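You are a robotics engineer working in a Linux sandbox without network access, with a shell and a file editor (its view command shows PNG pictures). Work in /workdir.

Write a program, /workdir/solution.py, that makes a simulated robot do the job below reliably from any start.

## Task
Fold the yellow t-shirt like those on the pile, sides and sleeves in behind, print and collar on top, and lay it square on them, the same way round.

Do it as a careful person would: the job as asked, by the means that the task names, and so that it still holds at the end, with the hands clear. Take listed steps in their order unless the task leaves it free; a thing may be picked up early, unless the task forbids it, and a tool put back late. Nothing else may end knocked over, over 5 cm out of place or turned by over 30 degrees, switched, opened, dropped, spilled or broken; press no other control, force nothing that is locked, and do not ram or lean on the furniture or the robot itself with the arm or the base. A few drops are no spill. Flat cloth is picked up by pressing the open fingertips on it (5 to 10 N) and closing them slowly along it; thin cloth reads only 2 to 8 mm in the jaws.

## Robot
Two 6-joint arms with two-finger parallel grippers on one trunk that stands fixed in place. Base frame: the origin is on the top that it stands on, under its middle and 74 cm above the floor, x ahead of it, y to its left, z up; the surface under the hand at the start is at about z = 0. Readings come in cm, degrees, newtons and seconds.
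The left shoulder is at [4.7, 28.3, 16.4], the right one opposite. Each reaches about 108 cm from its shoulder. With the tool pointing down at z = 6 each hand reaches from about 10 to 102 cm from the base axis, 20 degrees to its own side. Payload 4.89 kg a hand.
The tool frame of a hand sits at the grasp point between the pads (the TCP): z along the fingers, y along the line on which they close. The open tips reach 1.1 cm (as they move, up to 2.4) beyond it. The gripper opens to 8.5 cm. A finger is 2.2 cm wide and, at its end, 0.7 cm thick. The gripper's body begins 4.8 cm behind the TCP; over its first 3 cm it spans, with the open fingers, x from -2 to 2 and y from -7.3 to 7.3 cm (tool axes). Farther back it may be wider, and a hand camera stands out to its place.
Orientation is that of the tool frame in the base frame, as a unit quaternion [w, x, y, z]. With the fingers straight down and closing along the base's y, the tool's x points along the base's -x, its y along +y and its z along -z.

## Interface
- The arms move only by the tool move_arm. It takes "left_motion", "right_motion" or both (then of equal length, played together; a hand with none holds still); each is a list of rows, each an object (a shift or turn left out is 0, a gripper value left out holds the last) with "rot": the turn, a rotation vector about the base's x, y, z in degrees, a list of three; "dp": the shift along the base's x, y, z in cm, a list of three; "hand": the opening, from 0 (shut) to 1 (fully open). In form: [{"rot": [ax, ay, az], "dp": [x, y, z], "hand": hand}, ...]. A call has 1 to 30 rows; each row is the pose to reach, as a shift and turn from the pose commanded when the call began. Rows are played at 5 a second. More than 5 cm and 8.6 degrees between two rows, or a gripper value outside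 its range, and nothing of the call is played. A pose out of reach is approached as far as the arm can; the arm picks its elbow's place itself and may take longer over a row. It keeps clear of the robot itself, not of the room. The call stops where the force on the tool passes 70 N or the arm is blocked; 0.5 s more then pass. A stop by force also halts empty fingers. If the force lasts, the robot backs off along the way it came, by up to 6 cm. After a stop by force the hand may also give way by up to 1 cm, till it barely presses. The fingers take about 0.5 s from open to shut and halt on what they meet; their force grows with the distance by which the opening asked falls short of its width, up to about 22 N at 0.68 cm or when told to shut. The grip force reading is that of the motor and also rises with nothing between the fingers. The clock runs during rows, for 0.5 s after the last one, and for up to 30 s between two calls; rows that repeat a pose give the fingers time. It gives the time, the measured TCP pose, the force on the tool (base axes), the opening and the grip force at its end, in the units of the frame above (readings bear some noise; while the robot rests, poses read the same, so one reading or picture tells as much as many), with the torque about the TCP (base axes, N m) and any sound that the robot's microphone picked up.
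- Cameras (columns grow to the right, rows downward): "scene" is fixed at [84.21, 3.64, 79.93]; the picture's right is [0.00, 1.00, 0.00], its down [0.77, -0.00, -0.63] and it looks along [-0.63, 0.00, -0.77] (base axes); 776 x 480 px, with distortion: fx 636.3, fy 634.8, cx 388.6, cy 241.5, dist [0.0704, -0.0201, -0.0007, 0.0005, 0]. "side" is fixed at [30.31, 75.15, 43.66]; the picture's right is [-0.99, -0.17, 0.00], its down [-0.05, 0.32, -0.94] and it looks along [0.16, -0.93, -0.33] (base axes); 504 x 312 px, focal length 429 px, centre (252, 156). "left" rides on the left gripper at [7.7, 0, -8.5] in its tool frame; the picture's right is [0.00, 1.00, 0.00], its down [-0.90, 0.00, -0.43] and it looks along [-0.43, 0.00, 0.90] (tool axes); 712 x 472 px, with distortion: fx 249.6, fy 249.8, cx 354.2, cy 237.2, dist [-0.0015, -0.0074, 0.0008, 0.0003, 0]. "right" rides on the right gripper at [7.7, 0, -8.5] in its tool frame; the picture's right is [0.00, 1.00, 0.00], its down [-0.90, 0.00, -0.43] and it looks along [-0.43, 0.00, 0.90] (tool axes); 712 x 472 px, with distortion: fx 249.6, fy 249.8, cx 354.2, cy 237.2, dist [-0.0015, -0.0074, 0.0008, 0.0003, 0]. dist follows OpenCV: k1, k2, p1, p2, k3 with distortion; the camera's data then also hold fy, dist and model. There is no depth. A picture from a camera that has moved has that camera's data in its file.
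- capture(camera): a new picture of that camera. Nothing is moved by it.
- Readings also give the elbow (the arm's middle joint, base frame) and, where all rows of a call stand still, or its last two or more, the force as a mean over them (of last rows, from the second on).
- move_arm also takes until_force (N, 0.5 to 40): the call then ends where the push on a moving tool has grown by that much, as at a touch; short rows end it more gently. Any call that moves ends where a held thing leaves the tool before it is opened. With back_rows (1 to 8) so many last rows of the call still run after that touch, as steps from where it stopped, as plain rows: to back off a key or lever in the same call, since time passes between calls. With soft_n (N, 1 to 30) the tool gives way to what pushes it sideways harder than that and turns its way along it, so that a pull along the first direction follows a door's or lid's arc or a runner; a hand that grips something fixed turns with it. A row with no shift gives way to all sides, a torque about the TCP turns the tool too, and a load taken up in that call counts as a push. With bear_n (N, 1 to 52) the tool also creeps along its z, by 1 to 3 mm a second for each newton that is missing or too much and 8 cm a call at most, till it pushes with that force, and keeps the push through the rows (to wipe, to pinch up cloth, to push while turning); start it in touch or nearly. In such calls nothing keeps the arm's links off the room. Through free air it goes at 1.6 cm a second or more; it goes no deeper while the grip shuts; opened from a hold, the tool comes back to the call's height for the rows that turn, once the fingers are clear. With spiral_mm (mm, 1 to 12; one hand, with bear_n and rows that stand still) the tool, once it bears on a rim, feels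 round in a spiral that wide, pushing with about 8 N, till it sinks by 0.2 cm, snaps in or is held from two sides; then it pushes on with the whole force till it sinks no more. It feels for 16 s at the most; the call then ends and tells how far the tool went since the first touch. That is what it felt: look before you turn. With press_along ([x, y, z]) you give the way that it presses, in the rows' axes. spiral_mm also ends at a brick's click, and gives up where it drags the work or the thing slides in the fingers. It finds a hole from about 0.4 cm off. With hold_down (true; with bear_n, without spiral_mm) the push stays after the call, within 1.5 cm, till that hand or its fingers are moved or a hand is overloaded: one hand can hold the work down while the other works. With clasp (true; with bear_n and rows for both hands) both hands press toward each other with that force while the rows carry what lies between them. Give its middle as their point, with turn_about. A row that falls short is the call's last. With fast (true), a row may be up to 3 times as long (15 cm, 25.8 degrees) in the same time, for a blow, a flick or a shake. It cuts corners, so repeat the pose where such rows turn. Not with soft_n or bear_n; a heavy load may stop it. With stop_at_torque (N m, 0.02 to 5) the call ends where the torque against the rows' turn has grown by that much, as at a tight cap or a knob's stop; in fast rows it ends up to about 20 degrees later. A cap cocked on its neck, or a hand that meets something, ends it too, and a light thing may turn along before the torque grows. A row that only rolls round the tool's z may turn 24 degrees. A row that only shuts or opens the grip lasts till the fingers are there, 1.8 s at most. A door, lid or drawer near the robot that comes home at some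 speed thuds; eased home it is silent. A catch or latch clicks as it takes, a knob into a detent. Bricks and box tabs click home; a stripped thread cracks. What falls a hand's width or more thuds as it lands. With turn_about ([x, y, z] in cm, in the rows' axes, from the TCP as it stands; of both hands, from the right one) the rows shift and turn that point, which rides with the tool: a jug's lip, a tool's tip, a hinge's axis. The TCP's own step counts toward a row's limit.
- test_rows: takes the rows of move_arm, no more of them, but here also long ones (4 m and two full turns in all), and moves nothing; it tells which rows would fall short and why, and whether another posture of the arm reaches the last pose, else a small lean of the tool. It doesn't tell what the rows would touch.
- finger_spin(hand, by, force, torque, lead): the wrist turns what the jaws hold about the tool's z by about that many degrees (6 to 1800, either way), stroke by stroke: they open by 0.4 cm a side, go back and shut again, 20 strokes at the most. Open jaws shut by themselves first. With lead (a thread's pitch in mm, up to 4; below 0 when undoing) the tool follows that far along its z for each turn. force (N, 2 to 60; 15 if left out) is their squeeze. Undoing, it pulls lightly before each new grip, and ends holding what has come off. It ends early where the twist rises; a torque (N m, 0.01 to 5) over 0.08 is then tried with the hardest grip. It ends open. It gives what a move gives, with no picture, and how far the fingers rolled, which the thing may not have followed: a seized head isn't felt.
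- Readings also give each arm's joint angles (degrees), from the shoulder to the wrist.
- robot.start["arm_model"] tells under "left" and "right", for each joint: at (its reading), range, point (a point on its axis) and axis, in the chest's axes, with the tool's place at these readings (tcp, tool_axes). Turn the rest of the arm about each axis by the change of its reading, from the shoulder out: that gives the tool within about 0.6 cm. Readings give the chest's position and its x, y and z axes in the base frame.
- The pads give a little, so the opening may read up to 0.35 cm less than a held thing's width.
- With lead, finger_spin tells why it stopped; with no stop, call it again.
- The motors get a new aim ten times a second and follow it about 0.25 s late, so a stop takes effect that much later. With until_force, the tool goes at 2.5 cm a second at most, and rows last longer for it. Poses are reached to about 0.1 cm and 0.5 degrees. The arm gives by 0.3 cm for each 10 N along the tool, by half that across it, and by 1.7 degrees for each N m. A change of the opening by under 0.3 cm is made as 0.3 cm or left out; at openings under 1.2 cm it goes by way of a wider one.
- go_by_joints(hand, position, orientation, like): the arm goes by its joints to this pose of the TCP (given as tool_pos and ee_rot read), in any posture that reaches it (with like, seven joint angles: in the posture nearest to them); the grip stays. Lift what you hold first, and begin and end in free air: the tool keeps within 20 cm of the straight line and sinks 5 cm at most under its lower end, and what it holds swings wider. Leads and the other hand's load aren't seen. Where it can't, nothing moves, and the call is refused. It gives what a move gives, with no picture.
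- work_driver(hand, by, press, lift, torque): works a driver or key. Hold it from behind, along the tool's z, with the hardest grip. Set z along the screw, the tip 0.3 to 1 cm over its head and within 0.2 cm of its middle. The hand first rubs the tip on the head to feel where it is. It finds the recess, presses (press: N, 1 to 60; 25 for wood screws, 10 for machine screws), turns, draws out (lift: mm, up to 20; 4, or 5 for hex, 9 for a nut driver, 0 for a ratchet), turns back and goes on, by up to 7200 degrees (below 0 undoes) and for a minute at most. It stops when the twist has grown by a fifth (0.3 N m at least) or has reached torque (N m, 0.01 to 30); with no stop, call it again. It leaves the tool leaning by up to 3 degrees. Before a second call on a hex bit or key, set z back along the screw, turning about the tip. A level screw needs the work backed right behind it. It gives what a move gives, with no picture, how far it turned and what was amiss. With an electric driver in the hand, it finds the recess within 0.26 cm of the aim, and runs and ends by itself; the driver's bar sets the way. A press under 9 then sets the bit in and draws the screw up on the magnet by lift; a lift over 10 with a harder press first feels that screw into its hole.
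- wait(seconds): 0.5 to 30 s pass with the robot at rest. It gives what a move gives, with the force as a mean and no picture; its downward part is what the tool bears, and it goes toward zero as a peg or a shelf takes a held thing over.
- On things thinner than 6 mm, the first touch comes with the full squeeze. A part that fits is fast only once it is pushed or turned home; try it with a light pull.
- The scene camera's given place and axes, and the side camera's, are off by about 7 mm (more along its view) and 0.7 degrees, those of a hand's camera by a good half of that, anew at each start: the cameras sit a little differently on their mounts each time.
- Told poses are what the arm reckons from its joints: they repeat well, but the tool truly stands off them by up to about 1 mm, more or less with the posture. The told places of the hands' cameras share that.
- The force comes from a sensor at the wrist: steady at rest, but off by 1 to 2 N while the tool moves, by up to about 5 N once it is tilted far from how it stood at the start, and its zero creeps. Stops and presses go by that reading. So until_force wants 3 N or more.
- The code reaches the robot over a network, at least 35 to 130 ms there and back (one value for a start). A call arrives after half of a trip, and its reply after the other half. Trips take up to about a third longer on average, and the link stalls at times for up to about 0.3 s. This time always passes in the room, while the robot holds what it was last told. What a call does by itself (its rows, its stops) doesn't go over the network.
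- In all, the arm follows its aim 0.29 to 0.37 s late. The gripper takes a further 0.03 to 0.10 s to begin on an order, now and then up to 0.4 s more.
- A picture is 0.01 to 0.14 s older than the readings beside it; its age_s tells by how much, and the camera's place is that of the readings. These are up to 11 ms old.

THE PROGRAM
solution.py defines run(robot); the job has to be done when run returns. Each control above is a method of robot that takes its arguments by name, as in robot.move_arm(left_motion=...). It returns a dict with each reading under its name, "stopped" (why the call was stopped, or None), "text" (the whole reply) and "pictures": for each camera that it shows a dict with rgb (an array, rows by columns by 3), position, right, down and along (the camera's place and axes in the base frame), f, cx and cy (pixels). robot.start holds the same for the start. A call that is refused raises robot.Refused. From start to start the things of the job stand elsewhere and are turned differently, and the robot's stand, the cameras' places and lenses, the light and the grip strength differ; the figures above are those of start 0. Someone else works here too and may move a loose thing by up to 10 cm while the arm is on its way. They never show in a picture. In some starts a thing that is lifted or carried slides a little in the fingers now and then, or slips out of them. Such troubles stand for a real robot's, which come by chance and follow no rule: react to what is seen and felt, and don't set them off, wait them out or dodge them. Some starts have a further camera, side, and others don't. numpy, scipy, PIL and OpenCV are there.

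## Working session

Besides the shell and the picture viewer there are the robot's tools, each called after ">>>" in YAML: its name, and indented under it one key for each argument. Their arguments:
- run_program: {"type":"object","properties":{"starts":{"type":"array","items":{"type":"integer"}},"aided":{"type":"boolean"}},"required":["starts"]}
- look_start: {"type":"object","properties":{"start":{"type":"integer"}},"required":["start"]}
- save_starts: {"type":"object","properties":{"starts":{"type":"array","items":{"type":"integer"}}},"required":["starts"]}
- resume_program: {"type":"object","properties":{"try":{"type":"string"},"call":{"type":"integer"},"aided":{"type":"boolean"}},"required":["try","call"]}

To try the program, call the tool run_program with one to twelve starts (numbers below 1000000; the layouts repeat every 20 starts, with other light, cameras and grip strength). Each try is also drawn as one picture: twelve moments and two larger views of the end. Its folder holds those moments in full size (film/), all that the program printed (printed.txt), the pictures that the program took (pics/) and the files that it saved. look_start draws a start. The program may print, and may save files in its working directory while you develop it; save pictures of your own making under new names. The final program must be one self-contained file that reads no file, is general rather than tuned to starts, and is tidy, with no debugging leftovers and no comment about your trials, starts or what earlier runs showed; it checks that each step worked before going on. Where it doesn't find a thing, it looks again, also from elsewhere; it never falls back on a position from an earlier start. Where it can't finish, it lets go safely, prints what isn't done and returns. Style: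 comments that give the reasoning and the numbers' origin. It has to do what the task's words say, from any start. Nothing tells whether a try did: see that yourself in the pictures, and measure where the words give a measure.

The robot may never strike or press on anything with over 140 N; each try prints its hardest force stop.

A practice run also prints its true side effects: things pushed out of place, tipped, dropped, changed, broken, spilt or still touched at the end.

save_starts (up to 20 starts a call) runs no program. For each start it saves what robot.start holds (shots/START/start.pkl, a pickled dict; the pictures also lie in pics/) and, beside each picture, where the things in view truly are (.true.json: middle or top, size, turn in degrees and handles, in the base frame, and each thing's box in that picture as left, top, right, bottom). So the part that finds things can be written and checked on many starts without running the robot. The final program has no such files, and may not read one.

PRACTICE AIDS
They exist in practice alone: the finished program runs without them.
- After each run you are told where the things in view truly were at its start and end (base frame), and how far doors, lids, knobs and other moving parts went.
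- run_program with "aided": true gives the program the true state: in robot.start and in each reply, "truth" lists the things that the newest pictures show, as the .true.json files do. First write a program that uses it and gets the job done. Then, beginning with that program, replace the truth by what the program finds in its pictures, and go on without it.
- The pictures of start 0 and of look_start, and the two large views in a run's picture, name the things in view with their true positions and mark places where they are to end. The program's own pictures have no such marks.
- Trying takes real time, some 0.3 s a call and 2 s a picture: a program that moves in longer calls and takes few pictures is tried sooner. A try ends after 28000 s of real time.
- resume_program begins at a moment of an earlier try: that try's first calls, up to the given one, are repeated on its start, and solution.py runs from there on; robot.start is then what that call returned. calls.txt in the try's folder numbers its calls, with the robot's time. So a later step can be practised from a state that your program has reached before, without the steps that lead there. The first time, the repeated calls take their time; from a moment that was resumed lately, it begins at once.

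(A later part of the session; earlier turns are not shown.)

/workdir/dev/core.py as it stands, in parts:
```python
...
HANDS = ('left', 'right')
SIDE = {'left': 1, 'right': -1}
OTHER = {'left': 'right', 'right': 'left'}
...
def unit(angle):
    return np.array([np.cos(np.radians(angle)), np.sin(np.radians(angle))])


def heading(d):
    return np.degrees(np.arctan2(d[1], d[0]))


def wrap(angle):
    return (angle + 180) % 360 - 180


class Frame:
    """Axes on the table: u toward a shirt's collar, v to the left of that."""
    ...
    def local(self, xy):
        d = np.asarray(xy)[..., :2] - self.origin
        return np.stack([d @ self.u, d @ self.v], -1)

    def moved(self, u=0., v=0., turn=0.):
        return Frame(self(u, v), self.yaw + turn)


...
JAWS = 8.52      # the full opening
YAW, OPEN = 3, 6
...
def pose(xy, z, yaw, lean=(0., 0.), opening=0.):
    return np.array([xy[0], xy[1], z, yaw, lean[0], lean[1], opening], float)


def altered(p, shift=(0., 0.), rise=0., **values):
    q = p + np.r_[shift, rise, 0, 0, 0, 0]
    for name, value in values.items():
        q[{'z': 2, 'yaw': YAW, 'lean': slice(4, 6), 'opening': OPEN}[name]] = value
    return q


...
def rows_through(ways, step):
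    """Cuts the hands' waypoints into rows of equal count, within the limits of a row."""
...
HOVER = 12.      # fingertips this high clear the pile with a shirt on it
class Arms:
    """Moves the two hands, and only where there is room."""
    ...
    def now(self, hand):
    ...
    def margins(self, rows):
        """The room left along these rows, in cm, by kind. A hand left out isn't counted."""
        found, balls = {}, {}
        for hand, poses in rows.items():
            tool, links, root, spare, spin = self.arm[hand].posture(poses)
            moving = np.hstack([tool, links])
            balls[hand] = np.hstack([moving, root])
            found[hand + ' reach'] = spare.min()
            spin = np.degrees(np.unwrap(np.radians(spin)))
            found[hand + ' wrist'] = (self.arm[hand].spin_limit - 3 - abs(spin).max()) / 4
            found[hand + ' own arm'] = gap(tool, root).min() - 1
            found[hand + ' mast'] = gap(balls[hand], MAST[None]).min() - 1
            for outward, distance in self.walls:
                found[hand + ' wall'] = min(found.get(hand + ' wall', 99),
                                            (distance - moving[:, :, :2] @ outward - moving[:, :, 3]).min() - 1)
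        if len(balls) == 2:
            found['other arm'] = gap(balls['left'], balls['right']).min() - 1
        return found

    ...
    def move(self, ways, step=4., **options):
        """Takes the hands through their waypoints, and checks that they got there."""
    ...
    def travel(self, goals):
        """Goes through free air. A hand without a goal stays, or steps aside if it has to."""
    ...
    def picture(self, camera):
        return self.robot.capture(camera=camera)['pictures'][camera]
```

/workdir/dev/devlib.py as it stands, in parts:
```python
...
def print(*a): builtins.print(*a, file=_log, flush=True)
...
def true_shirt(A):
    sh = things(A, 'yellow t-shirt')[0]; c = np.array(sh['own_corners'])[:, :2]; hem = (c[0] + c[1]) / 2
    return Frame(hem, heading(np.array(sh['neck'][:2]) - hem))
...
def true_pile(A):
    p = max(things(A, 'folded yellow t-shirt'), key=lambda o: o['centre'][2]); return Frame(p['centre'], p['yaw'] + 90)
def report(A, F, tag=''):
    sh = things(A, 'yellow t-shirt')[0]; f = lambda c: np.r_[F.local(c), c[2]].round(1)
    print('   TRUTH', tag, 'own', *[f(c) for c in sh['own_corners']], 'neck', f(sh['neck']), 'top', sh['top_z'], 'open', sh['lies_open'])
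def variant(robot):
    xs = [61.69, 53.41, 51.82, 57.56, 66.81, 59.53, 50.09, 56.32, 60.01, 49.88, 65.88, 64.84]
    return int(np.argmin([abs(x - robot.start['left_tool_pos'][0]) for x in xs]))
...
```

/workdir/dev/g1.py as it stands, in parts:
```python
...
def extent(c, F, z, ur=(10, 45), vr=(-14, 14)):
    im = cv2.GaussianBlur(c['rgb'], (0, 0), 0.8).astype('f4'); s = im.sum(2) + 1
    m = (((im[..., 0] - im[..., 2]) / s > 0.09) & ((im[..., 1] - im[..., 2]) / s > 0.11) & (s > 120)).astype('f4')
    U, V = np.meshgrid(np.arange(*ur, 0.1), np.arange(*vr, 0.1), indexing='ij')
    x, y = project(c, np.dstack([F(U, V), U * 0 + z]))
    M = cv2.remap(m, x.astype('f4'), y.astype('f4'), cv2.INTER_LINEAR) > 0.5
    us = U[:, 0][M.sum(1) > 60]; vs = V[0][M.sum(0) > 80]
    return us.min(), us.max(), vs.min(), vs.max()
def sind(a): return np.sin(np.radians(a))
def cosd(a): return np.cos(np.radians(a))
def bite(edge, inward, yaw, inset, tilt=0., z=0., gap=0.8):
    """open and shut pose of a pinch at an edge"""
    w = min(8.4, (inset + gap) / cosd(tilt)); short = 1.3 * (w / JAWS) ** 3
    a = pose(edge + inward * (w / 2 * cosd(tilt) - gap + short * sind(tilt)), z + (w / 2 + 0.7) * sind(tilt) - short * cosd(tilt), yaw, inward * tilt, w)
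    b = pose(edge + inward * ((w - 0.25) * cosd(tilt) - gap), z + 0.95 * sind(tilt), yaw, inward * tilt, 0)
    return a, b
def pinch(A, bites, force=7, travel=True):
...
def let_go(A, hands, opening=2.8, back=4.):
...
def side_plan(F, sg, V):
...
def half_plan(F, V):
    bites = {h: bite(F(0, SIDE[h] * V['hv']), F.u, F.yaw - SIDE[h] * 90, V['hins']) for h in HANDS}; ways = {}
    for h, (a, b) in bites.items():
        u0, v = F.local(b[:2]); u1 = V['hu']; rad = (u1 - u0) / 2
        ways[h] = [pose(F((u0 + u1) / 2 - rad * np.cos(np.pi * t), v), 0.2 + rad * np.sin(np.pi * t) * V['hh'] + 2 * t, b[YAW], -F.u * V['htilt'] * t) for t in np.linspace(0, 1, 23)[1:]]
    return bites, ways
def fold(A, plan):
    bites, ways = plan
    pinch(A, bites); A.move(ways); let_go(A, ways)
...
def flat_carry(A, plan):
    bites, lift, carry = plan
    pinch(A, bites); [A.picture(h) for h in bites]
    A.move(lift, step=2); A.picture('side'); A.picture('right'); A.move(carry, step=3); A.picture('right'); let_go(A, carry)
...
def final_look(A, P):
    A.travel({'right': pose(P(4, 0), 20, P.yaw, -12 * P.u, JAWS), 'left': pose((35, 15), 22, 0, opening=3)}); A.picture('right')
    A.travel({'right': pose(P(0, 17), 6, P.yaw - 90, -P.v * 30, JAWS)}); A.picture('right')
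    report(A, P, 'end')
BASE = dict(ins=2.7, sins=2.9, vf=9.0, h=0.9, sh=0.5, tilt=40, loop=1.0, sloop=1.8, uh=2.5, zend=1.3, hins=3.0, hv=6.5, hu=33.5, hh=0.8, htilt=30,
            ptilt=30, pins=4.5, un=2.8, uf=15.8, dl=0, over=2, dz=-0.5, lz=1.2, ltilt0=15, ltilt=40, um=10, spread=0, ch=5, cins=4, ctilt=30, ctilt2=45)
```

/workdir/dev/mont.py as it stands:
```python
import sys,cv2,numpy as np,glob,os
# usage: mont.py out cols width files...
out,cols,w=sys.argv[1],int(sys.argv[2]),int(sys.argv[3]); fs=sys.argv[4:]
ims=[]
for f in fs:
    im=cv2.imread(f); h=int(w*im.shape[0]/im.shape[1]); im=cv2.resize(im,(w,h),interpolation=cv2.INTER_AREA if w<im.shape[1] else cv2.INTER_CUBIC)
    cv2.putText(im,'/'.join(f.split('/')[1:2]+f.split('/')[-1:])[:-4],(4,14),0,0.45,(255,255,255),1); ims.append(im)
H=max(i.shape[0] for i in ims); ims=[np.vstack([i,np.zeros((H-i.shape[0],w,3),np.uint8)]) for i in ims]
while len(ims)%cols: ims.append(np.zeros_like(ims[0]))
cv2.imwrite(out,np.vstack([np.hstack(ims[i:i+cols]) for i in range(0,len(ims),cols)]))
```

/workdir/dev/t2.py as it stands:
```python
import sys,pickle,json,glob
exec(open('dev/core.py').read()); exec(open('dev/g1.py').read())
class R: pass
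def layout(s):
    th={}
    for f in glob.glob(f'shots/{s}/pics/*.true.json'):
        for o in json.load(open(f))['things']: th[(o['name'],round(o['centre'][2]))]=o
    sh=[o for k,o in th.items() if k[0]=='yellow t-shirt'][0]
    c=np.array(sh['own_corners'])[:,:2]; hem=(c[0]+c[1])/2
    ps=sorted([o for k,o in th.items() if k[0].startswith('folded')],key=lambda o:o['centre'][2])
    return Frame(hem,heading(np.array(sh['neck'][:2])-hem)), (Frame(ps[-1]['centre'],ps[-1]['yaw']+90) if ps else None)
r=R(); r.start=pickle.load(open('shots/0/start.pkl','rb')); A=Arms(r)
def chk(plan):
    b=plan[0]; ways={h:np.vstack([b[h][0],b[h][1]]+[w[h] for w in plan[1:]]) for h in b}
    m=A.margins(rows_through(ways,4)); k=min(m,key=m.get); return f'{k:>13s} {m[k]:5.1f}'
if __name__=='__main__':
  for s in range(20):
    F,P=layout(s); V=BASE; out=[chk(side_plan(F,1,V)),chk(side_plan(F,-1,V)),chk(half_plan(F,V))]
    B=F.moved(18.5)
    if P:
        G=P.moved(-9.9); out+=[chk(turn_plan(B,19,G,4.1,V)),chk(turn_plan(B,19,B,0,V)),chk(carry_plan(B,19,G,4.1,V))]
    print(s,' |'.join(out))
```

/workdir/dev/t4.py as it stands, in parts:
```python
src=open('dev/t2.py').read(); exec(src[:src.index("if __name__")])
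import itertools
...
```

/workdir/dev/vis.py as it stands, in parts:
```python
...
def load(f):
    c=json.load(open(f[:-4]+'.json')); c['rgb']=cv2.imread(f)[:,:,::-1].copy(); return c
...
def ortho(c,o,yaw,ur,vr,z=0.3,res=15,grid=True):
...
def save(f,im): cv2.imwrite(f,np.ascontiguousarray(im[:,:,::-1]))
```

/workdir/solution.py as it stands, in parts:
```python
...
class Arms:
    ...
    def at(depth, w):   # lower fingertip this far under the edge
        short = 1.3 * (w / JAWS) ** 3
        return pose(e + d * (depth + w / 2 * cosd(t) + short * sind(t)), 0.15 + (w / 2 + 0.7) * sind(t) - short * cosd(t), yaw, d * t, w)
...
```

View /workdir/pics/m.png

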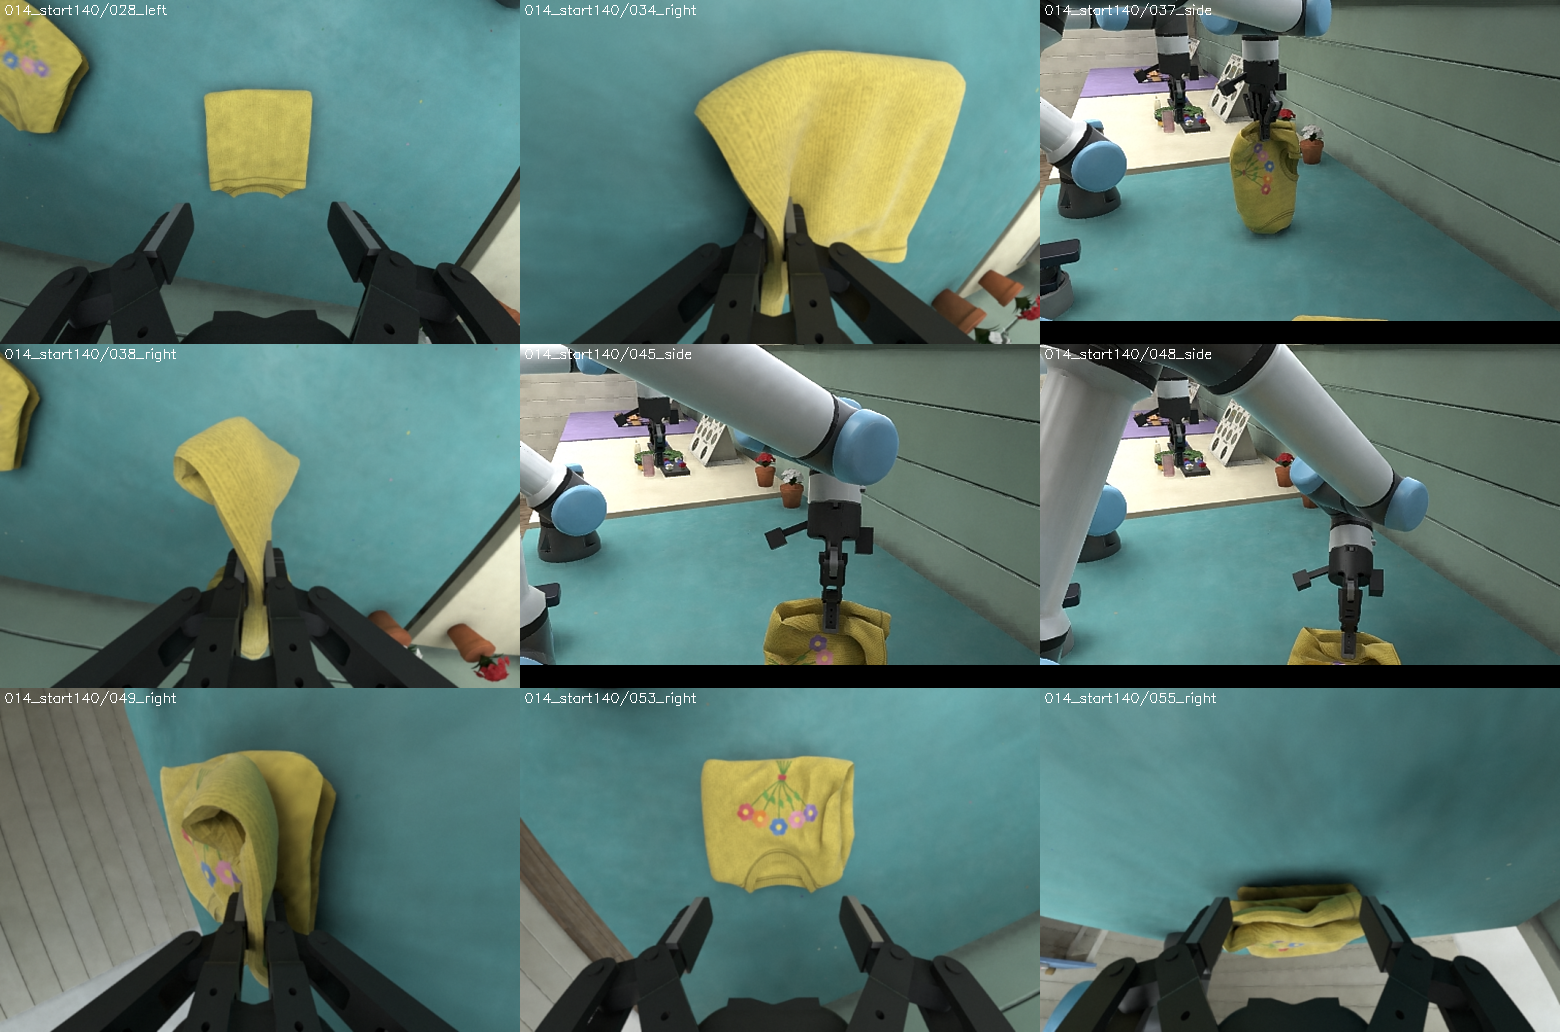

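```bash
cd /workdir; python3 - <<'E'
import re
s=open('dev/core.py').read()
s=s.replace("""            found[hand + ' mast'] =""","""            found[hand + ' table'] = (links[:, :, 2] - links[:, :, 3]).min() - 1
            found[hand + ' mast'] =""")
open('dev/core.py','w').write(s)
E
cat > dev/g3.py <<'E'

import itertools
def plan_room(A, plan):
    b = plan[0]; ways = {h: np.vstack([b[h][0], b[h][1]] + [w[h] for w in plan[1:]]) for h in b}
    m = A.margins(rows_through(ways, 6)); k = min(m, key=m.get); return m[k], k
def spin(A, centre, turn, force, hand='left', shift=(0, 0), opening=JAWS, yaw0=None):
    az = heading(centre - A.arm[hand].base[:2]); y0 = az - turn / 2 if yaw0 is None else yaw0
    p = pose(centre, 4.5, y0, opening=opening)
    A.travel({hand: p, OTHER[hand]: pose((30, -SIDE[hand] * 30), 22, 0, opening=3)})
    A.move({hand: [altered(p, z=2.6)] * 6}, bear_n=force, press_along=[0, 0, -1])
    p = altered(p, z=A.now(hand)[2])
    for k in (1, 2):
        A.move({hand: [altered(p, np.array(shift) * t, yaw=y0 + turn * t, z=A.now(hand)[2]) for t in np.linspace(k / 2 - 0.5, k / 2, 5)[1:]]}, bear_n=force, press_along=[0, 0, -1])
    A.picture(hand)
    A.move({hand: altered(A.now(hand), z=HOVER)})
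def collar_plan(F, V):
    bites = {h: bite(F(38.6, SIDE[h] * 7), -F.u, F.yaw - SIDE[h] * 90, V['kins']) for h in HANDS}; ways = {}
    for h, (a, b) in bites.items():
        u0, v = F.local(b[:2]); u1 = V['ku']; rad = (u0 - u1) / 2
        ways[h] = [pose(F((u0 + u1) / 2 + rad * np.cos(np.pi * t), v), 0.2 + rad * np.sin(np.pi * t) * V['hh'] + 2 * t, b[YAW], F.u * V['htilt'] * t) for t in np.linspace(0, 1, 23)[1:]]
    return bites, ways
def end_plan(B, G, top, V, flip, ls, rs):
    """B, G: origin at the fold edge, u to the collar"""
    away = B.yaw + (180 if flip else 0); dy = wrap(G.yaw - away); L = V['L']; out = {'left': ls, 'right': rs}
    bites = {h: bite(B(L, SIDE[h] * V['ev'] * (-1 if flip else 1)), -B.u, away - SIDE[h] * 90, V['eins'], V['etilt']) for h in HANDS}
    R = L - V['eins'] * 0.75; H = R + top + 3; lift, carry, lay = {}, {}, {}
    for h, (a, b) in bites.items():
        lift[h] = [pose(b[:2] - B.u * R * 0.6 * (1 - cosd(a)), b[2] + (H - b[2]) * sind(a), b[YAW], b[4:6] * (1 - a / 90)) for a in np.linspace(0, 90, 11)[1:]]
        lay[h] = [pose(G(-V['over'] + (R + V['end'] + V['over']) * sind(a), SIDE[h] * (V['ev'] + V['spread'])), top + V['lz'] + (R + V['dz'] - V['lz']) * cosd(a), b[YAW] + dy,
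                       -G.u * (V['lt0'] + (V['ltilt'] - V['lt0']) * a / 90) - SIDE[h] * G.v * out[h]) for a in np.linspace(0, 90, 17)]
        carry[h] = [altered(lay[h][0], z=H)]
    return bites, lift, carry, lay
def end_carry(A, plan, V):
    bites, lift, carry, lay = plan
    pinch(A, bites); A.picture('right')
    A.move(lift); A.picture('side'); A.picture('right'); A.move(carry, step=2.5); A.move(lay, step=2.5); A.picture('right')
    let_go(A, lay, 3.0, V['back'])
def flat_plan(B, W, G, top, V, ls, rs, cl):
    bites = {h: bite(B(V['um'], SIDE[h] * W / 2), -SIDE[h] * B.v, B.yaw + (cl if h == 'left' else 0), V['cins'], V['ctilt']) for h in HANDS}; lift, carry = {}, {}; dy = wrap(G.yaw - B.yaw)
    out = {'left': ls, 'right': rs}
    for h, (a, b) in bites.items():
        u, v = B.local(b[:2]); at = lambda Fr, z, s=0: pose(Fr(u, v + SIDE[h] * s), z, b[YAW] + Fr.yaw - B.yaw, -SIDE[h] * Fr.v * out[h])
        lift[h] = [at(B, top + V['ch'], V['spread'])]
        carry[h] = [at(Frame(B.origin + t * (G.origin - B.origin), B.yaw + t * dy), top + V['ch'], V['spread']) for t in np.linspace(0, 1, 8)[1:]] + [at(Frame(G.origin, B.yaw + dy), top + V['lz'], V['spread2'])]
    return bites, lift, carry
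def look(A, F, u, yaw, hand='right', z=1.3):
    s = SIDE[hand]
    A.travel({hand: pose(F(u, 0), 24, yaw, -8 * unit(yaw), JAWS), OTHER[hand]: pose(F(u, 0) + unit(yaw + 90) * -s * 26 - 5 * unit(yaw), 22, yaw, opening=3)})
    u0, u1, v0, v1 = extent(A.picture(hand), F, z, ur=(u - 16, u + 16)); print('extent', np.round([u0, u1, v0, v1], 1))
    return F.moved(u0, (v0 + v1) / 2), u1 - u0, v1 - v0
BASE.update(kins=3.8, ku=3.5, force=4, ev=6.7, eins=4, etilt=20, over=2, end=0, spread=0, spread2=0.8, lz=1.2, dz=-0.5, lt0=0, ltilt=40, back=4.5, seq='S2', last='end', vf=8.7)
E
cat > dev/e9.py <<'E'
VARS = [dict(force=2, eins=4, etilt=20), dict(force=4, eins=3, etilt=20), dict(force=7, eins=5, etilt=20, spread=0.5), dict(force=3, eins=4, etilt=0), dict(force=3, eins=4, etilt=35, ltilt=50), dict(force=1, eins=5, etilt=35, ltilt=30, over=4),
        dict(seq='S3', force=2), dict(seq='S3', force=4, eins=3, etilt=35), dict(seq='S3', last='flat', force=3), dict(seq='S3', last='flat', force=3, cins=3, ctilt=20, um=12), dict(seq='S3', last='flat', force=3, cins=4.5, ctilt=40, um=11, spread=0.5, spread2=1.2), dict(seq='S3', last='flat', force=3, cins=3.5, ctilt=0, um=11)]
def main(robot):
    A = Arms(robot); F = true_shirt(A); P = true_pile(A)
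    V = dict(BASE, **VARS[variant(robot)]); print(VARS[variant(robot)]); s = 1
    fold(A, side_plan(F, s, V))
    F = F.moved(-0.55, 0.5 * s)
    fold(A, side_plan(F, -s, V)); report(A, F)
    F = true_shirt(A).moved(-0.3); G = P.moved(-9.9)
    if V['seq'] == 'S2':
        fold(A, half_plan(F, V)); report(A, F); B, L, W = look(A, F, 28, F.yaw)
    else:
        fold(A, collar_plan(F, V)); report(A, F); B, L, W = look(A, F.moved(20, 0, 180), 10, F.yaw)
    c = B(L / 2, 0); to = np.array([42., -3.]); turn = wrap(-5 + (180 if V['seq'] == 'S2' else 0) - B.yaw)
    spin(A, c, turn, V['force'], 'right', to - c); B = Frame(to, B.yaw + turn).moved(-L / 2); report(A, B)
    B, L, W = look(A, B, L / 2, -5); V['L'] = L + (0.6 if V['seq'] == 'S2' else 0)
    if V['last'] == 'end':
        opts = [(ls, rs) for ls in (0, 12, 24) for rs in (0, -12, 12)]; make = lambda o: end_plan(B, G, 4.1, V, V['seq'] == 'S2', *o)
    else:
        opts = [(ls, rs, cl) for ls in (40, 30) for rs in (40, 30) for cl in (0, 180)]; make = lambda o: flat_plan(B, W, G, 4.1, V, *o)
    rooms = [plan_room(A, make(o)) for o in opts]; k = int(np.argmax([min(r[0], 0.5) for r in rooms])); print(opts[k], rooms[k])
    if V['last'] == 'end': end_carry(A, make(opts[k]), V)
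    else: flat_carry(A, make(opts[k]))
    final_look(A, P)
E
cat dev/core.py dev/devlib.py dev/g1.py dev/g3.py dev/e9.py > solution.py
cat > dev/t5.py <<'E'
src=open('dev/t2.py').read(); exec(src[:src.index("if __name__")]); exec(open('dev/g3.py').read()); exec(open('dev/e9.py').read())
F,P=layout(0); G=P.moved(-9.9)
for v in VARS:
    V=dict(BASE,**v); V['L']=19.5; W=18.5
    B=Frame((42,-3),-5+(180 if V['seq']=='S2' else 0)).moved(-9.7)
    if V['last'] == 'end':
        opts = [(ls, rs) for ls in (0, 12, 24) for rs in (0, -12, 12)]; make = lambda o: end_plan(B, G, 4.1, V, V['seq'] == 'S2', *o)
    else:
        opts = [(ls, rs, cl) for ls in (40, 30) for rs in (40, 30) for cl in (0, 180)]; make = lambda o: flat_plan(B, W, G, 4.1, V, *o)
    rooms = [plan_room(A, make(o)) for o in opts]; k = int(np.argmax([min(r[0], 0.5) for r in rooms])); print(opts[k], rooms[k], plan_room(A,collar_plan(F,V)))
E
python3 dev/t5.py
```

```text
(24, 0) (np.float64(-8.083441141295722), 'left reach') (np.float64(1.2811706655807171), 'left mast')
(24, 0) (np.float64(-8.794094940262951), 'left reach') (np.float64(1.2811706655807171), 'left mast')
(24, 0) (np.float64(-7.222234583427067), 'left reach') (np.float64(1.2811706655807171), 'left mast')
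(24, 0) (np.float64(-8.083441141295722), 'left reach') (np.float64(1.2811706655807171), 'left mast')
(24, 0) (np.float64(-12.324974758178783), 'left reach') (np.float64(1.2811706655807171), 'left mast')
(24, 0) (np.float64(-2.91821103976703), 'left reach') (np.float64(1.2811706655807171), 'left mast')
(24, 0) (np.float64(-8.083441141295722), 'left reach') (np.float64(1.2811706655807171), 'left mast')
(24, 0) (np.float64(-8.794094940262966), 'left reach') (np.float64(1.2811706655807171), 'left mast')
(40, 40, 0) (np.float64(5.351673350798051), 'right own arm') (np.float64(1.2811706655807171), 'left mast')
(40, 40, 0) (np.float64(6.682284038628261), 'other arm') (np.float64(1.2811706655807171), 'left mast')
(40, 40, 0) (np.float64(6.600732206573201), 'right own arm') (np.float64(1.2811706655807171), 'left mast')
(40, 40, 0) (np.float64(-1.2000000000000006), 'other arm') (np.float64(1.2811706655807171), 'left mast')
```

```bash
cd /workdir; python3 - <<'E'
s=open('dev/g3.py').read()
s=s.replace("def end_plan(B, G, top, V, flip, ls, rs):","def end_plan(B, G, top, V, flip, cap, ls, rs):")
s=s.replace("(V['ltilt'] - V['lt0']) * a / 90)","(min(V['ltilt'], cap if h == 'left' else 99) - V['lt0']) * a / 90)")
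open('dev/g3.py','w').write(s)
for f in ('dev/e9.py','dev/t5.py'):
    s=open(f).read()
    s=s.replace("[(ls, rs) for ls in (0, 12, 24) for rs in (0, -12, 12)]","[(cap, ls, rs) for cap in (50, 40, 30, 20, 10) for ls in (0, 12, 24) for rs in (0, -12, 12)]")
    open(f,'w').write(s)
E
python3 dev/t5.py; cat dev/core.py dev/devlib.py dev/g1.py dev/g3.py dev/e9.py > solution.py
```

```text
(20, 24, 0) (np.float64(0.9422445280818863), 'left reach') (np.float64(1.2811706655807171), 'left mast')
(10, 12, 0) (np.float64(1.799999999999998), 'other arm') (np.float64(1.2811706655807171), 'left mast')
(20, 24, 0) (np.float64(1.799999999999999), 'other arm') (np.float64(1.2811706655807171), 'left mast')
(20, 24, 0) (np.float64(0.9422445280818863), 'left reach') (np.float64(1.2811706655807171), 'left mast')
(20, 24, 0) (np.float64(0.9422445280818863), 'left reach') (np.float64(1.2811706655807171), 'left mast')
(20, 24, 0) (np.float64(1.6428838966067332), 'left reach') (np.float64(1.2811706655807171), 'left mast')
(20, 24, 0) (np.float64(0.9422445280819005), 'left reach') (np.float64(1.2811706655807171), 'left mast')
(10, 12, 0) (np.float64(1.7999999999999972), 'other arm') (np.float64(1.2811706655807171), 'left mast')
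(40, 40, 0) (np.float64(5.351673350798051), 'right own arm') (np.float64(1.2811706655807171), 'left mast')
(40, 40, 0) (np.float64(6.682284038628261), 'other arm') (np.float64(1.2811706655807171), 'left mast')
(40, 40, 0) (np.float64(6.600732206573201), 'right own arm') (np.float64(1.2811706655807171), 'left mast')
(40, 40, 0) (np.float64(-1.2000000000000006), 'other arm') (np.float64(1.2811706655807171), 'left mast')
```

>>> run_program:
  starts: [0,20,40,60,80,100,120,140,160,180,200,220]
  aided: true

```text
start 0: the program ran to its end; ended at 83 s after 34 calls; force stops 0; side effects: none; picture: runs/015_start0/film.png
truly, at the start (base frame, cm): yellow t-shirt middle [39.6, 5.7, 0.2], its own corners (two of the hem, then the upper outer ends) [[22.8, -13.4, 0.2], [16.3, 16.0, 0.3], [44.5, 30.4, 0.3], [54.4, -14.6, 0.3]], the middle of its top edge [57.2, 9.6, 0.2], 100% lying open; folded yellow t-shirt middle [42.8, -33.2, 3.0], turned -118.0 degrees; folded yellow t-shirt middle [42.5, -34.0, 1.0], turned -121.0 degrees; silk primula pot middle [74.0, 52.8, 6.5], turned -90.0 degrees
truly, at the end (base frame, cm): yellow t-shirt middle [43.9, 7.6, 2.7], its own corners (two of the hem, then the upper outer ends) [[49.2, 11.2, 0.5], [53.8, 7.0, 2.1], [43.3, 9.7, 2.5], [47.5, 5.0, 1.1]], the middle of its top edge [48.4, 14.2, 1.2], 22% lying open; folded yellow t-shirt middle [42.8, -33.2, 3.0], turned -118.0 degrees; folded yellow t-shirt middle [42.5, -34.0, 1.0], turned -121.0 degrees

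start 20: the program ran to its end; ended at 101 s after 44 calls; force stops 0; side effects: none; picture: runs/015_start20/film.png
truly, at the start (base frame, cm): yellow t-shirt middle [39.6, 5.7, 0.2], its own corners (two of the hem, then the upper outer ends) [[22.8, -13.4, 0.2], [16.3, 16.0, 0.3], [44.5, 30.4, 0.3], [54.4, -14.6, 0.3]], the middle of its top edge [57.2, 9.6, 0.2], 100% lying open; folded yellow t-shirt middle [42.8, -33.2, 3.0], turned -118.0 degrees; silk primula pot middle [74.0, 52.8, 6.5], turned -90.0 degrees; folded yellow t-shirt middle [42.5, -34.0, 1.0], turned -121.0 degrees
truly, at the end (base frame, cm): yellow t-shirt middle [41.1, -19.9, 3.7], its own corners (two of the hem, then the upper outer ends) [[48.6, -10.8, 1.2], [39.0, -16.9, 1.3], [40.1, -24.5, 5.4], [35.2, -19.3, 0.1]], the middle of its top edge [50.4, -32.3, 4.2], 30% lying open; folded yellow t-shirt middle [42.8, -33.2, 3.0], turned -118.0 degrees; folded yellow t-shirt middle [42.5, -34.0, 1.0], turned -121.0 degrees

start 40: the program ran to its end; ended at 98 s after 44 calls; force stops 0; side effects: none; picture: runs/015_start40/film.png
truly, at the start (base frame, cm): yellow t-shirt middle [39.6, 5.7, 0.2], its own corners (two of the hem, then the upper outer ends) [[22.8, -13.4, 0.2], [16.3, 16.0, 0.3], [44.5, 30.4, 0.3], [54.4, -14.6, 0.3]], the middle of its top edge [57.2, 9.6, 0.2], 100% lying open; folded yellow t-shirt middle [42.8, -33.2, 3.0], turned -118.0 degrees; folded yellow t-shirt middle [42.5, -34.0, 1.0], turned -121.0 degrees; silk primula pot middle [74.0, 52.8, 6.5], turned -90.0 degrees
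truly, at the end (base frame, cm): yellow t-shirt middle [36.0, -36.0, 5.4], its own corners (two of the hem, then the upper outer ends) [[27.2, -37.6, 7.5], [42.4, -41.3, 9.3], [37.9, -31.5, 4.9], [36.4, -29.9, 5.3]], the middle of its top edge [35.8, -42.5, 5.7], 21% lying open; folded yellow t-shirt middle [42.8, -33.2, 3.0], turned -118.0 degrees; folded yellow t-shirt middle [42.5, -34.0, 1.0], turned -121.0 degrees

start 60: the program ran to its end; ended at 102 s after 44 calls; force stops 0; side effects: none; picture: runs/015_start60/film.png
truly, at the start (base frame, cm): yellow t-shirt middle [39.6, 5.7, 0.2], its own corners (two of the hem, then the upper outer ends) [[22.8, -13.4, 0.2], [16.3, 16.0, 0.3], [44.5, 30.4, 0.3], [54.4, -14.6, 0.3]], the middle of its top edge [57.2, 9.6, 0.2], 100% lying open; folded yellow t-shirt middle [42.8, -33.2, 3.0], turned -118.0 degrees; folded yellow t-shirt middle [42.5, -34.0, 1.0], turned -121.0 degrees; silk primula pot middle [74.0, 52.8, 6.5], turned -90.0 degrees
truly, at the end (base frame, cm): yellow t-shirt middle [39.1, -32.6, 4.8], its own corners (two of the hem, then the upper outer ends) [[34.2, -24.7, 0.2], [43.8, -32.7, 4.2], [40.8, -28.4, 4.2], [34.9, -27.5, 4.7]], the middle of its top edge [45.4, -23.4, 3.2], 35% lying open; folded yellow t-shirt middle [42.8, -33.2, 3.0], turned -118.0 degrees; folded yellow t-shirt middle [42.5, -34.0, 1.0], turned -121.0 degrees

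start 80: the program ran to its end; ended at 109 s after 44 calls; force stops 0; side effects: none; picture: runs/015_start80/film.png
truly, at the start (base frame, cm): yellow t-shirt middle [39.6, 5.7, 0.2], its own corners (two of the hem, then the upper outer ends) [[22.8, -13.4, 0.2], [16.3, 16.0, 0.3], [44.5, 30.4, 0.3], [54.4, -14.6, 0.3]], the middle of its top edge [57.2, 9.6, 0.2], 100% lying open; silk primula pot middle [74.0, 52.8, 6.5], turned -90.0 degrees; folded yellow t-shirt middle [42.8, -33.2, 3.0], turned -118.0 degrees; folded yellow t-shirt middle [42.5, -34.0, 1.0], turned -121.0 degrees
truly, at the end (base frame, cm): yellow t-shirt middle [39.3, -32.7, 5.0], its own corners (two of the hem, then the upper outer ends) [[36.1, -23.9, 0.2], [42.3, -33.9, 4.2], [42.2, -31.6, 4.3], [32.6, -23.3, 1.3]], the middle of its top edge [44.2, -23.2, 3.6], 33% lying open; folded yellow t-shirt middle [42.8, -33.2, 3.0], turned -118.0 degrees; folded yellow t-shirt middle [42.5, -34.0, 1.0], turned -121.0 degrees

start 100: the program ran to its end; ended at 103 s after 44 calls; force stops 0; side effects: none; picture: runs/015_start100/film.png
truly, at the start (base frame, cm): yellow t-shirt middle [39.6, 5.7, 0.2], its own corners (two of the hem, then the upper outer ends) [[22.8, -13.4, 0.2], [16.3, 16.0, 0.3], [44.5, 30.4, 0.3], [54.4, -14.6, 0.3]], the middle of its top edge [57.2, 9.6, 0.2], 100% lying open; folded yellow t-shirt middle [42.8, -33.2, 3.0], turned -118.0 degrees; silk primula pot middle [74.0, 52.8, 6.5], turned -90.0 degrees; folded yellow t-shirt middle [42.5, -34.0, 1.0], turned -121.0 degrees
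truly, at the end (base frame, cm): yellow t-shirt middle [41.5, -33.0, 5.0], its own corners (two of the hem, then the upper outer ends) [[33.5, -29.9, 0.2], [47.5, -25.0, 4.5], [41.1, -29.6, 5.4], [26.9, -36.1, 0.1]], the middle of its top edge [41.9, -22.4, 3.6], 36% lying open; folded yellow t-shirt middle [42.8, -33.2, 3.0], turned -118.0 degrees; folded yellow t-shirt middle [42.5, -34.0, 1.0], turned -121.0 degrees

start 120: the program ran to its end; ended at 103 s after 44 calls; force stops 0; side effects: none; picture: runs/015_start120/film.png
truly, at the start (base frame, cm): yellow t-shirt middle [39.6, 5.7, 0.2], its own corners (two of the hem, then the upper outer ends) [[22.8, -13.4, 0.2], [16.3, 16.0, 0.3], [44.5, 30.4, 0.3], [54.4, -14.6, 0.3]], the middle of its top edge [57.2, 9.6, 0.2], 100% lying open; folded yellow t-shirt middle [42.8, -33.2, 3.0], turned -118.0 degrees; folded yellow t-shirt middle [42.5, -34.0, 1.0], turned -121.0 degrees; silk primula pot middle [74.0, 52.8, 6.5], turned -90.0 degrees
truly, at the end (base frame, cm): yellow t-shirt middle [43.7, -28.4, 4.7], its own corners (two of the hem, then the upper outer ends) [[32.3, -26.5, 3.2], [35.6, -20.6, 1.6], [31.4, -30.0, 0.1], [47.8, -32.2, 4.2]], the middle of its top edge [47.4, -35.7, 5.3], 33% lying open; folded yellow t-shirt middle [42.8, -33.2, 3.0], turned -118.0 degrees; folded yellow t-shirt middle [42.5, -34.0, 1.0], turned -121.0 degrees

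start 140: the program ran to its end; ended at 104 s after 44 calls; force stops 0; side effects: none; picture: runs/015_start140/film.png
truly, at the start (base frame, cm): yellow t-shirt middle [39.6, 5.7, 0.2], its own corners (two of the hem, then the upper outer ends) [[22.8, -13.4, 0.2], [16.3, 16.0, 0.3], [44.5, 30.4, 0.3], [54.4, -14.6, 0.3]], the middle of its top edge [57.2, 9.6, 0.2], 100% lying open; folded yellow t-shirt middle [42.8, -33.2, 3.0], turned -118.0 degrees; folded yellow t-shirt middle [42.5, -34.0, 1.0], turned -121.0 degrees; silk primula pot middle [74.0, 52.8, 6.5], turned -90.0 degrees
truly, at the end (base frame, cm): yellow t-shirt middle [39.1, -29.7, 5.1], its own corners (two of the hem, then the upper outer ends) [[47.8, -41.6, 4.3], [35.2, -27.6, 1.3], [34.7, -28.4, 5.0], [41.6, -32.7, 5.7]], the middle of its top edge [43.8, -37.1, 6.5], 31% lying open; folded yellow t-shirt middle [42.8, -33.2, 3.0], turned -118.0 degrees; folded yellow t-shirt middle [42.5, -34.0, 1.0], turned -121.0 degrees

start 160: the program ran to its end; ended at 92 s after 44 calls; force stops 0; side effects: none; picture: runs/015_start160/film.png
truly, at the start (base frame, cm): yellow t-shirt middle [39.6, 5.7, 0.2], its own corners (two of the hem, then the upper outer ends) [[22.8, -13.4, 0.2], [16.3, 16.0, 0.3], [44.5, 30.4, 0.3], [54.4, -14.6, 0.3]], the middle of its top edge [57.2, 9.6, 0.2], 100% lying open; folded yellow t-shirt middle [42.8, -33.2, 3.0], turned -118.0 degrees; folded yellow t-shirt middle [42.5, -34.0, 1.0], turned -121.0 degrees; silk primula pot middle [74.0, 52.8, 6.5], turned -90.0 degrees
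truly, at the end (base frame, cm): yellow t-shirt middle [43.7, -30.1, 5.7], its own corners (two of the hem, then the upper outer ends) [[37.2, -38.9, 7.3], [33.0, -30.1, 4.9], [42.2, -32.4, 4.7], [46.1, -30.7, 5.1]], the middle of its top edge [39.0, -38.1, 6.5], 23% lying open; folded yellow t-shirt middle [42.8, -33.6, 3.0], turned -119.0 degrees; folded yellow t-shirt middle [42.5, -34.0, 1.0], turned -121.0 degrees

start 180: the program ran to its end; ended at 94 s after 44 calls; force stops 0; side effects: none; picture: runs/015_start180/film.png
truly, at the start (base frame, cm): yellow t-shirt middle [39.6, 5.7, 0.2], its own corners (two of the hem, then the upper outer ends) [[22.8, -13.4, 0.2], [16.3, 16.0, 0.3], [44.5, 30.4, 0.3], [54.4, -14.6, 0.3]], the middle of its top edge [57.2, 9.6, 0.2], 100% lying open; folded yellow t-shirt middle [42.8, -33.2, 3.0], turned -118.0 degrees; folded yellow t-shirt middle [42.5, -34.0, 1.0], turned -121.0 degrees; silk primula pot middle [74.0, 52.8, 6.5], turned -90.0 degrees
truly, at the end (base frame, cm): yellow t-shirt middle [39.1, -28.7, 4.5], its own corners (two of the hem, then the upper outer ends) [[29.3, -29.0, 1.1], [33.1, -21.0, 1.0], [35.7, -30.5, 5.6], [41.8, -30.2, 4.5]], the middle of its top edge [32.1, -26.7, 1.4], 29% lying open; folded yellow t-shirt middle [42.8, -33.2, 3.0], turned -118.0 degrees; folded yellow t-shirt middle [42.5, -34.0, 1.0], turned -121.0 degrees

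start 200: the program ran to its end; ended at 94 s after 44 calls; force stops 0; side effects: none; picture: runs/015_start200/film.png
truly, at the start (base frame, cm): yellow t-shirt middle [39.6, 5.7, 0.2], its own corners (two of the hem, then the upper outer ends) [[22.8, -13.4, 0.2], [16.3, 16.0, 0.3], [44.5, 30.4, 0.3], [54.4, -14.6, 0.3]], the middle of its top edge [57.2, 9.6, 0.2], 100% lying open; silk primula pot middle [74.0, 52.8, 6.5], turned -90.0 degrees; folded yellow t-shirt middle [42.8, -33.2, 3.0], turned -118.0 degrees; folded yellow t-shirt middle [42.5, -34.0, 1.0], turned -121.0 degrees
truly, at the end (base frame, cm): yellow t-shirt middle [40.3, -30.1, 5.0], its own corners (two of the hem, then the upper outer ends) [[28.6, -32.2, 3.6], [31.5, -23.2, 1.1], [41.7, -37.6, 6.1], [37.6, -35.3, 6.5]], the middle of its top edge [37.7, -25.3, 6.3], 26% lying open; folded yellow t-shirt middle [42.8, -33.2, 3.0], turned -118.0 degrees; folded yellow t-shirt middle [42.5, -34.0, 1.0], turned -121.0 degrees

start 220: the program ran to its end; ended at 94 s after 44 calls; force stops 0; side effects: none; picture: runs/015_start220/film.png
truly, at the start (base frame, cm): yellow t-shirt middle [39.6, 5.7, 0.2], its own corners (two of the hem, then the upper outer ends) [[22.8, -13.4, 0.2], [16.3, 16.0, 0.3], [44.5, 30.4, 0.3], [54.4, -14.6, 0.3]], the middle of its top edge [57.2, 9.6, 0.2], 100% lying open; silk primula pot middle [74.0, 52.8, 6.5], turned -90.0 degrees; folded yellow t-shirt middle [42.8, -33.2, 3.0], turned -118.0 degrees; folded yellow t-shirt middle [42.5, -34.0, 1.0], turned -121.0 degrees
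truly, at the end (base frame, cm): yellow t-shirt middle [43.3, -31.5, 5.5], its own corners (two of the hem, then the upper outer ends) [[39.4, -40.1, 4.8], [29.6, -35.0, 4.7], [47.8, -33.1, 7.3], [44.5, -36.3, 5.2]], the middle of its top edge [38.7, -30.7, 6.5], 27% lying open; folded yellow t-shirt middle [42.8, -33.2, 3.0], turned -118.0 degrees; folded yellow t-shirt middle [42.5, -34.0, 1.0], turned -121.0 degrees
```

```bash
cd /workdir; ls runs/015_start20/pics runs/015_start160/pics | grep png | tr '\n' ' '; fs=""; for s in 100 0 60 20 40 160; do fs="$fs $(ls runs/015_start$s/pics/*_right.png | sed -n 2,4p)"; done; python3 dev/mont.py pics/m.png 6 320 $fs; sed -n 20,36p runs/015_start20/log.txt | cut -c1-200
```

```text
000_left.png 000_right.png 000_scene.png 000_side.png 028_right.png 034_right.png 038_right.png 044_left.png 045_right.png 047_side.png 048_right.png 051_right.png 055_right.png 057_right.png 000_left.png 000_right.png 000_scene.png 000_side.png 028_right.png 034_right.png 038_right.png 044_right.png 047_side.png 048_right.png 052_right.png 056_right.png 058_right.png [47.8] let_go | l [ 54.3  16.4  12.  -76.3] F[-0.2  0.4 -0.9] w2.83 g0.0 | r [ 57.3   3.6  12.  103.7] F[ 0.   0.  -0.3] w2.83 g0.0
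   TRUTH  own [36.5 -4.5  0.7] [36.4  4.3  0.8] [28.8 -2.1  0.9] [30.2  3.2  1.3] neck [37.6 -0.1  0.2] top 3.5 open 0.29
[51.5] travel | l [35.5 31.8 21.9 13.7] F[ 0.   0.  -0.4] w2.83 g0.1 | r [46.5  7.8 24.  13.7] F[ 0.3  0.  -0.3] w8.53 g0.0
extent [18.3 37.  -9.2  8.4]
[54.3] travel | l [30.  30.  22.   0.2] F[ 0.5  0.5 -0.3] w2.83 g0.3 | r [ 46.3   7.3   4.5 -30. ] F[ 0.  -0.3  0.2] w8.53 g0.1
[56.2] spin | l [30.  30.  22.1  0.2] F[ 0.6  0.2 -0.2] w2.83 g0.0 | r [ 46.2   7.3   1.7 -30. ] F[ 0.   0.1 -0.1] w8.53 g0.0
[59.3] spin | l [30.  30.  22.1  0.2] F[ 0.6  0.4 -0.2] w2.83 g0.1 | r [44.1  2.1 -0.  51.1] F[0.1 0.1 0.6] w8.53 g0.3
[62.4] spin | l [30.  30.  22.1  0.2] F[ 0.2  0.4 -0.2] w2.83 g0.1 | r [ 42.   -3.   -0.4 131.6] F[0.8 0.8 4.3] w8.57 g0.2
[64.0] spin | l [30.  30.  22.   0.2] F[ 0.4  0.2 -0.3] w2.83 g0.0 | r [ 42.   -3.   12.  131.5] F[ 0.3 -0.1 -0.5] w8.53 g0.0
   TRUTH  own [ 14.5 -10.4   0.6] [21.  -4.3  1.3] [11.7 -2.9  0.9] [16.8 -0.3  1.4] neck [18.7 -8.6  0.2] top 3.6 open 0.3
[68.9] travel | l [39.3 23.3 22.  -5.4] F[-0.4  0.8 -0.5] w2.83 g0.0 | r [42.  -3.  23.9 -5.2] F[-0.1  0.1  0.1] w8.53 g0.0
extent [ 3.4 23.3 -9.4  8.2]
(10, 12, 0) (1.3409866082846236, 'left reach')
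[73.7] travel | l [ 29.3   5.4   5.8 -94.6] F[-0.4 -0.3  0.7] w4.03 g0.1 | r [28.  -7.9  5.9 85.2] F[-0.3 -0.4  0.2] w3.99 g0.1
[74.8] pinch | l [ 29.2   5.4   1.5 -95.4] F[-0.8 -0.5  1.1] w4.03 g0.2 | r [28.1 -7.9  1.5 84.6] F[ 0.  -0.6 -0.3] w3.99 g0.1
[76.3] pinch | l [ 29.2   5.5   0.7 -94.8] F[-1.4  0.2  4. ] w4.03 g0.2 | r [28.  -7.9  0.6 85.3] F[-3.1 -1.4  7.5] w4.03 g1.1
[79.0] pinch | l [ 30.8   5.3   0.3 -95.2] F[-4.8  0.4  7.3] w0.23 g6.7 | r [29.7 -8.   0.1 85. ] F[-2.5 -1.1  6.1] w0.0 g34.1
```

View /workdir/pics/m.png

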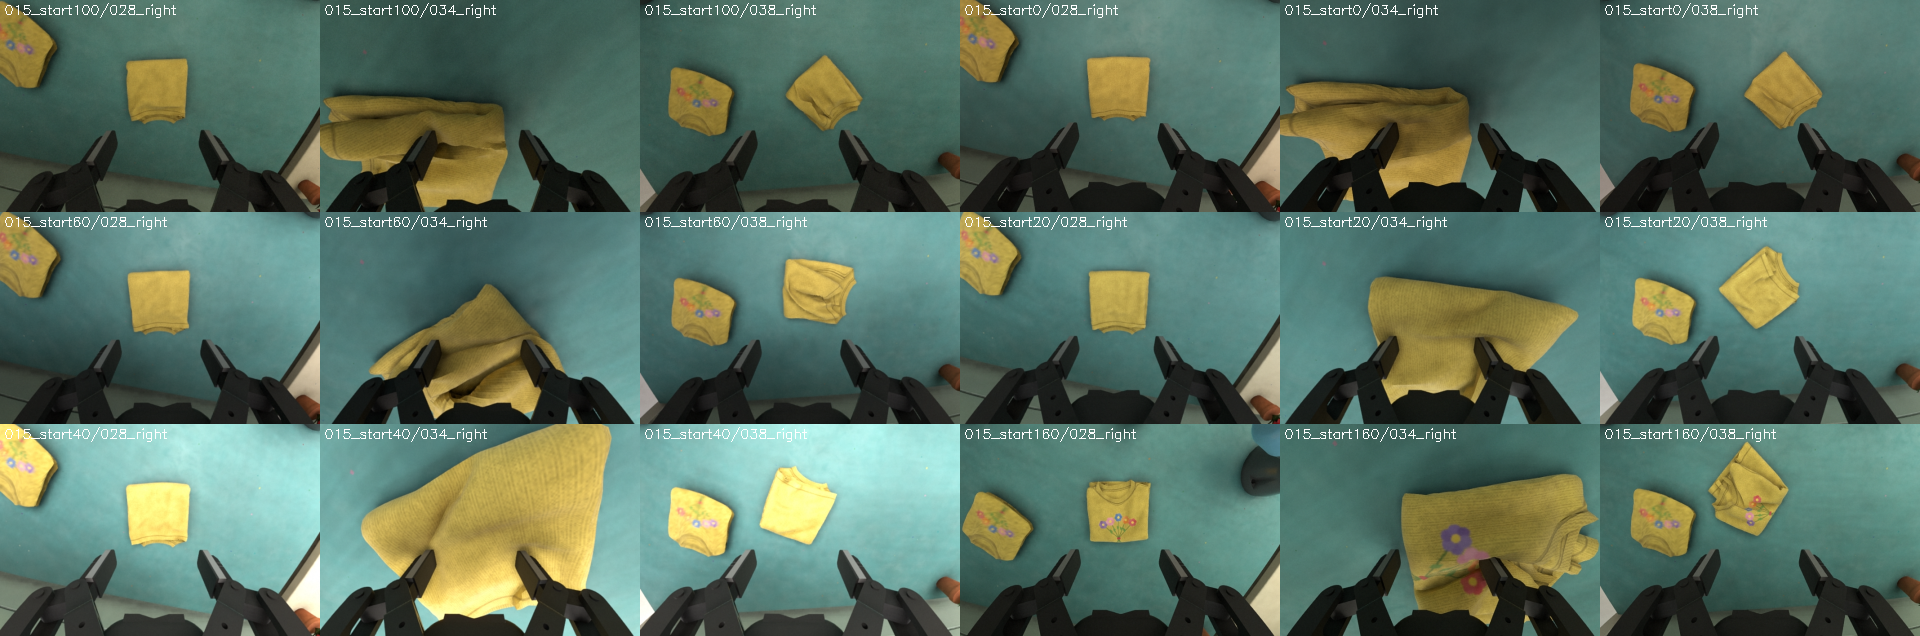

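```bash
cd /workdir; python3 - <<'E'
import sys,glob; sys.path.insert(0,'dev')
from vis import *
ims=[]
for s in (0,20,40,60,80,100,120,140,160,180,200,220):
    c=load(glob.glob(f'runs/015_start{s}/pics/028_right.png')[0]); u0=13 if s<120 else -5
    ims.append(ortho(c,[19.55,1.3],12.43,(u0,u0+30),(-14,14),z=2,res=11))
save('pics/m.png',np.vstack([np.hstack(ims[:6]),np.hstack(ims[6:])]))
E
grep TRUTH runs/015_start1[2-8]0/log.txt | grep -v end | cut -c1-170
```

```text
runs/015_start120/log.txt:   TRUTH  own [ 0.5 -4.3  1.8] [0.8 3.8 1.4] [30.5 -4.2  1. ] [30.5  3.3  1.9] neck [38.3 -0.1  0.2] top 3.1 open 0.56
runs/015_start120/log.txt:   TRUTH  own [-1.2 -4.   1.4] [0.8 5.2 1.3] [ 7.5 -3.8  2. ] [ 9.8 -3.9  0.5] neck [0.1 0.7 0.7] top 3.9 open 0.28
runs/015_start120/log.txt:   TRUTH  own [ -1.9 -12.1   0.2] [-11.   -3.    1.4] [10.8 -4.6  0.8] [ 7.4 -6.   1.6] neck [10.2 -9.7  1.1] top 5.0 open 0.37
runs/015_start140/log.txt:   TRUTH  own [ 0.6 -4.8  1.2] [0.7 4.  1.4] [30.1 -4.6  1.1] [30.3  3.   1.6] neck [38.3 -0.6  0.2] top 2.7 open 0.57
runs/015_start140/log.txt:   TRUTH  own [ 0.9 -4.4  1.2] [1.1 4.8 1.2] [ 9.6 -1.5  0.5] [11.3 -2.4  0.6] neck [1.1 0.2 0.7] top 3.8 open 0.28
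runs/015_start140/log.txt:   TRUTH  own [17.9 -8.5  2. ] [ 10.5 -13.5   1.5] [ 9.4 -3.7  0.5] [ 9.1 -2.2  0.5] neck [15.4 -7.8  1.7] top 3.6 open 0.32
runs/015_start160/log.txt:   TRUTH  own [ 0.5 -5.   2.6] [0.8 3.3 1.4] [30.4 -4.1  0.9] [29.9  3.5  1.3] neck [38.2 -0.1  0.2] top 3.2 open 0.57
runs/015_start160/log.txt:   TRUTH  own [ 1.  -3.9  2. ] [1.  4.1 1. ] [ 8.1 -2.5  0.7] [13.3 -3.4  0.6] neck [ 1.2 -1.   0.8] top 3.7 open 0.28
runs/015_start160/log.txt:   TRUTH  own [  0.3 -12.7   1.3] [-5.8 -6.6  1.8] [ 4.3 -5.6  0.5] [ 8.3 -2.8  0.9] neck [  1.9 -11.    2. ] top 5.2 open 0.31
runs/015_start180/log.txt:   TRUTH  own [ 0.5 -4.1  1.6] [0.7 3.9 1. ] [30.1 -4.3  0.8] [30.6  2.8  2.2] neck [38.2  0.2  0.2] top 2.7 open 0.56
runs/015_start180/log.txt:   TRUTH  own [ 0.5 -4.6  1.6] [0.7 4.  1.1] [ 8.3 -3.4  2.8] [14.  -1.3  0.6] neck [0.8 0.1 0.7] top 3.8 open 0.29
runs/015_start180/log.txt:   TRUTH  own [-11.6  -1.6   1.6] [-14.3   6.7   1. ] [-4.7  1.9  2.7] [0.2 5.6 0.5] neck [-12.6   2.7   0.6] top 3.8 open 0.29
```

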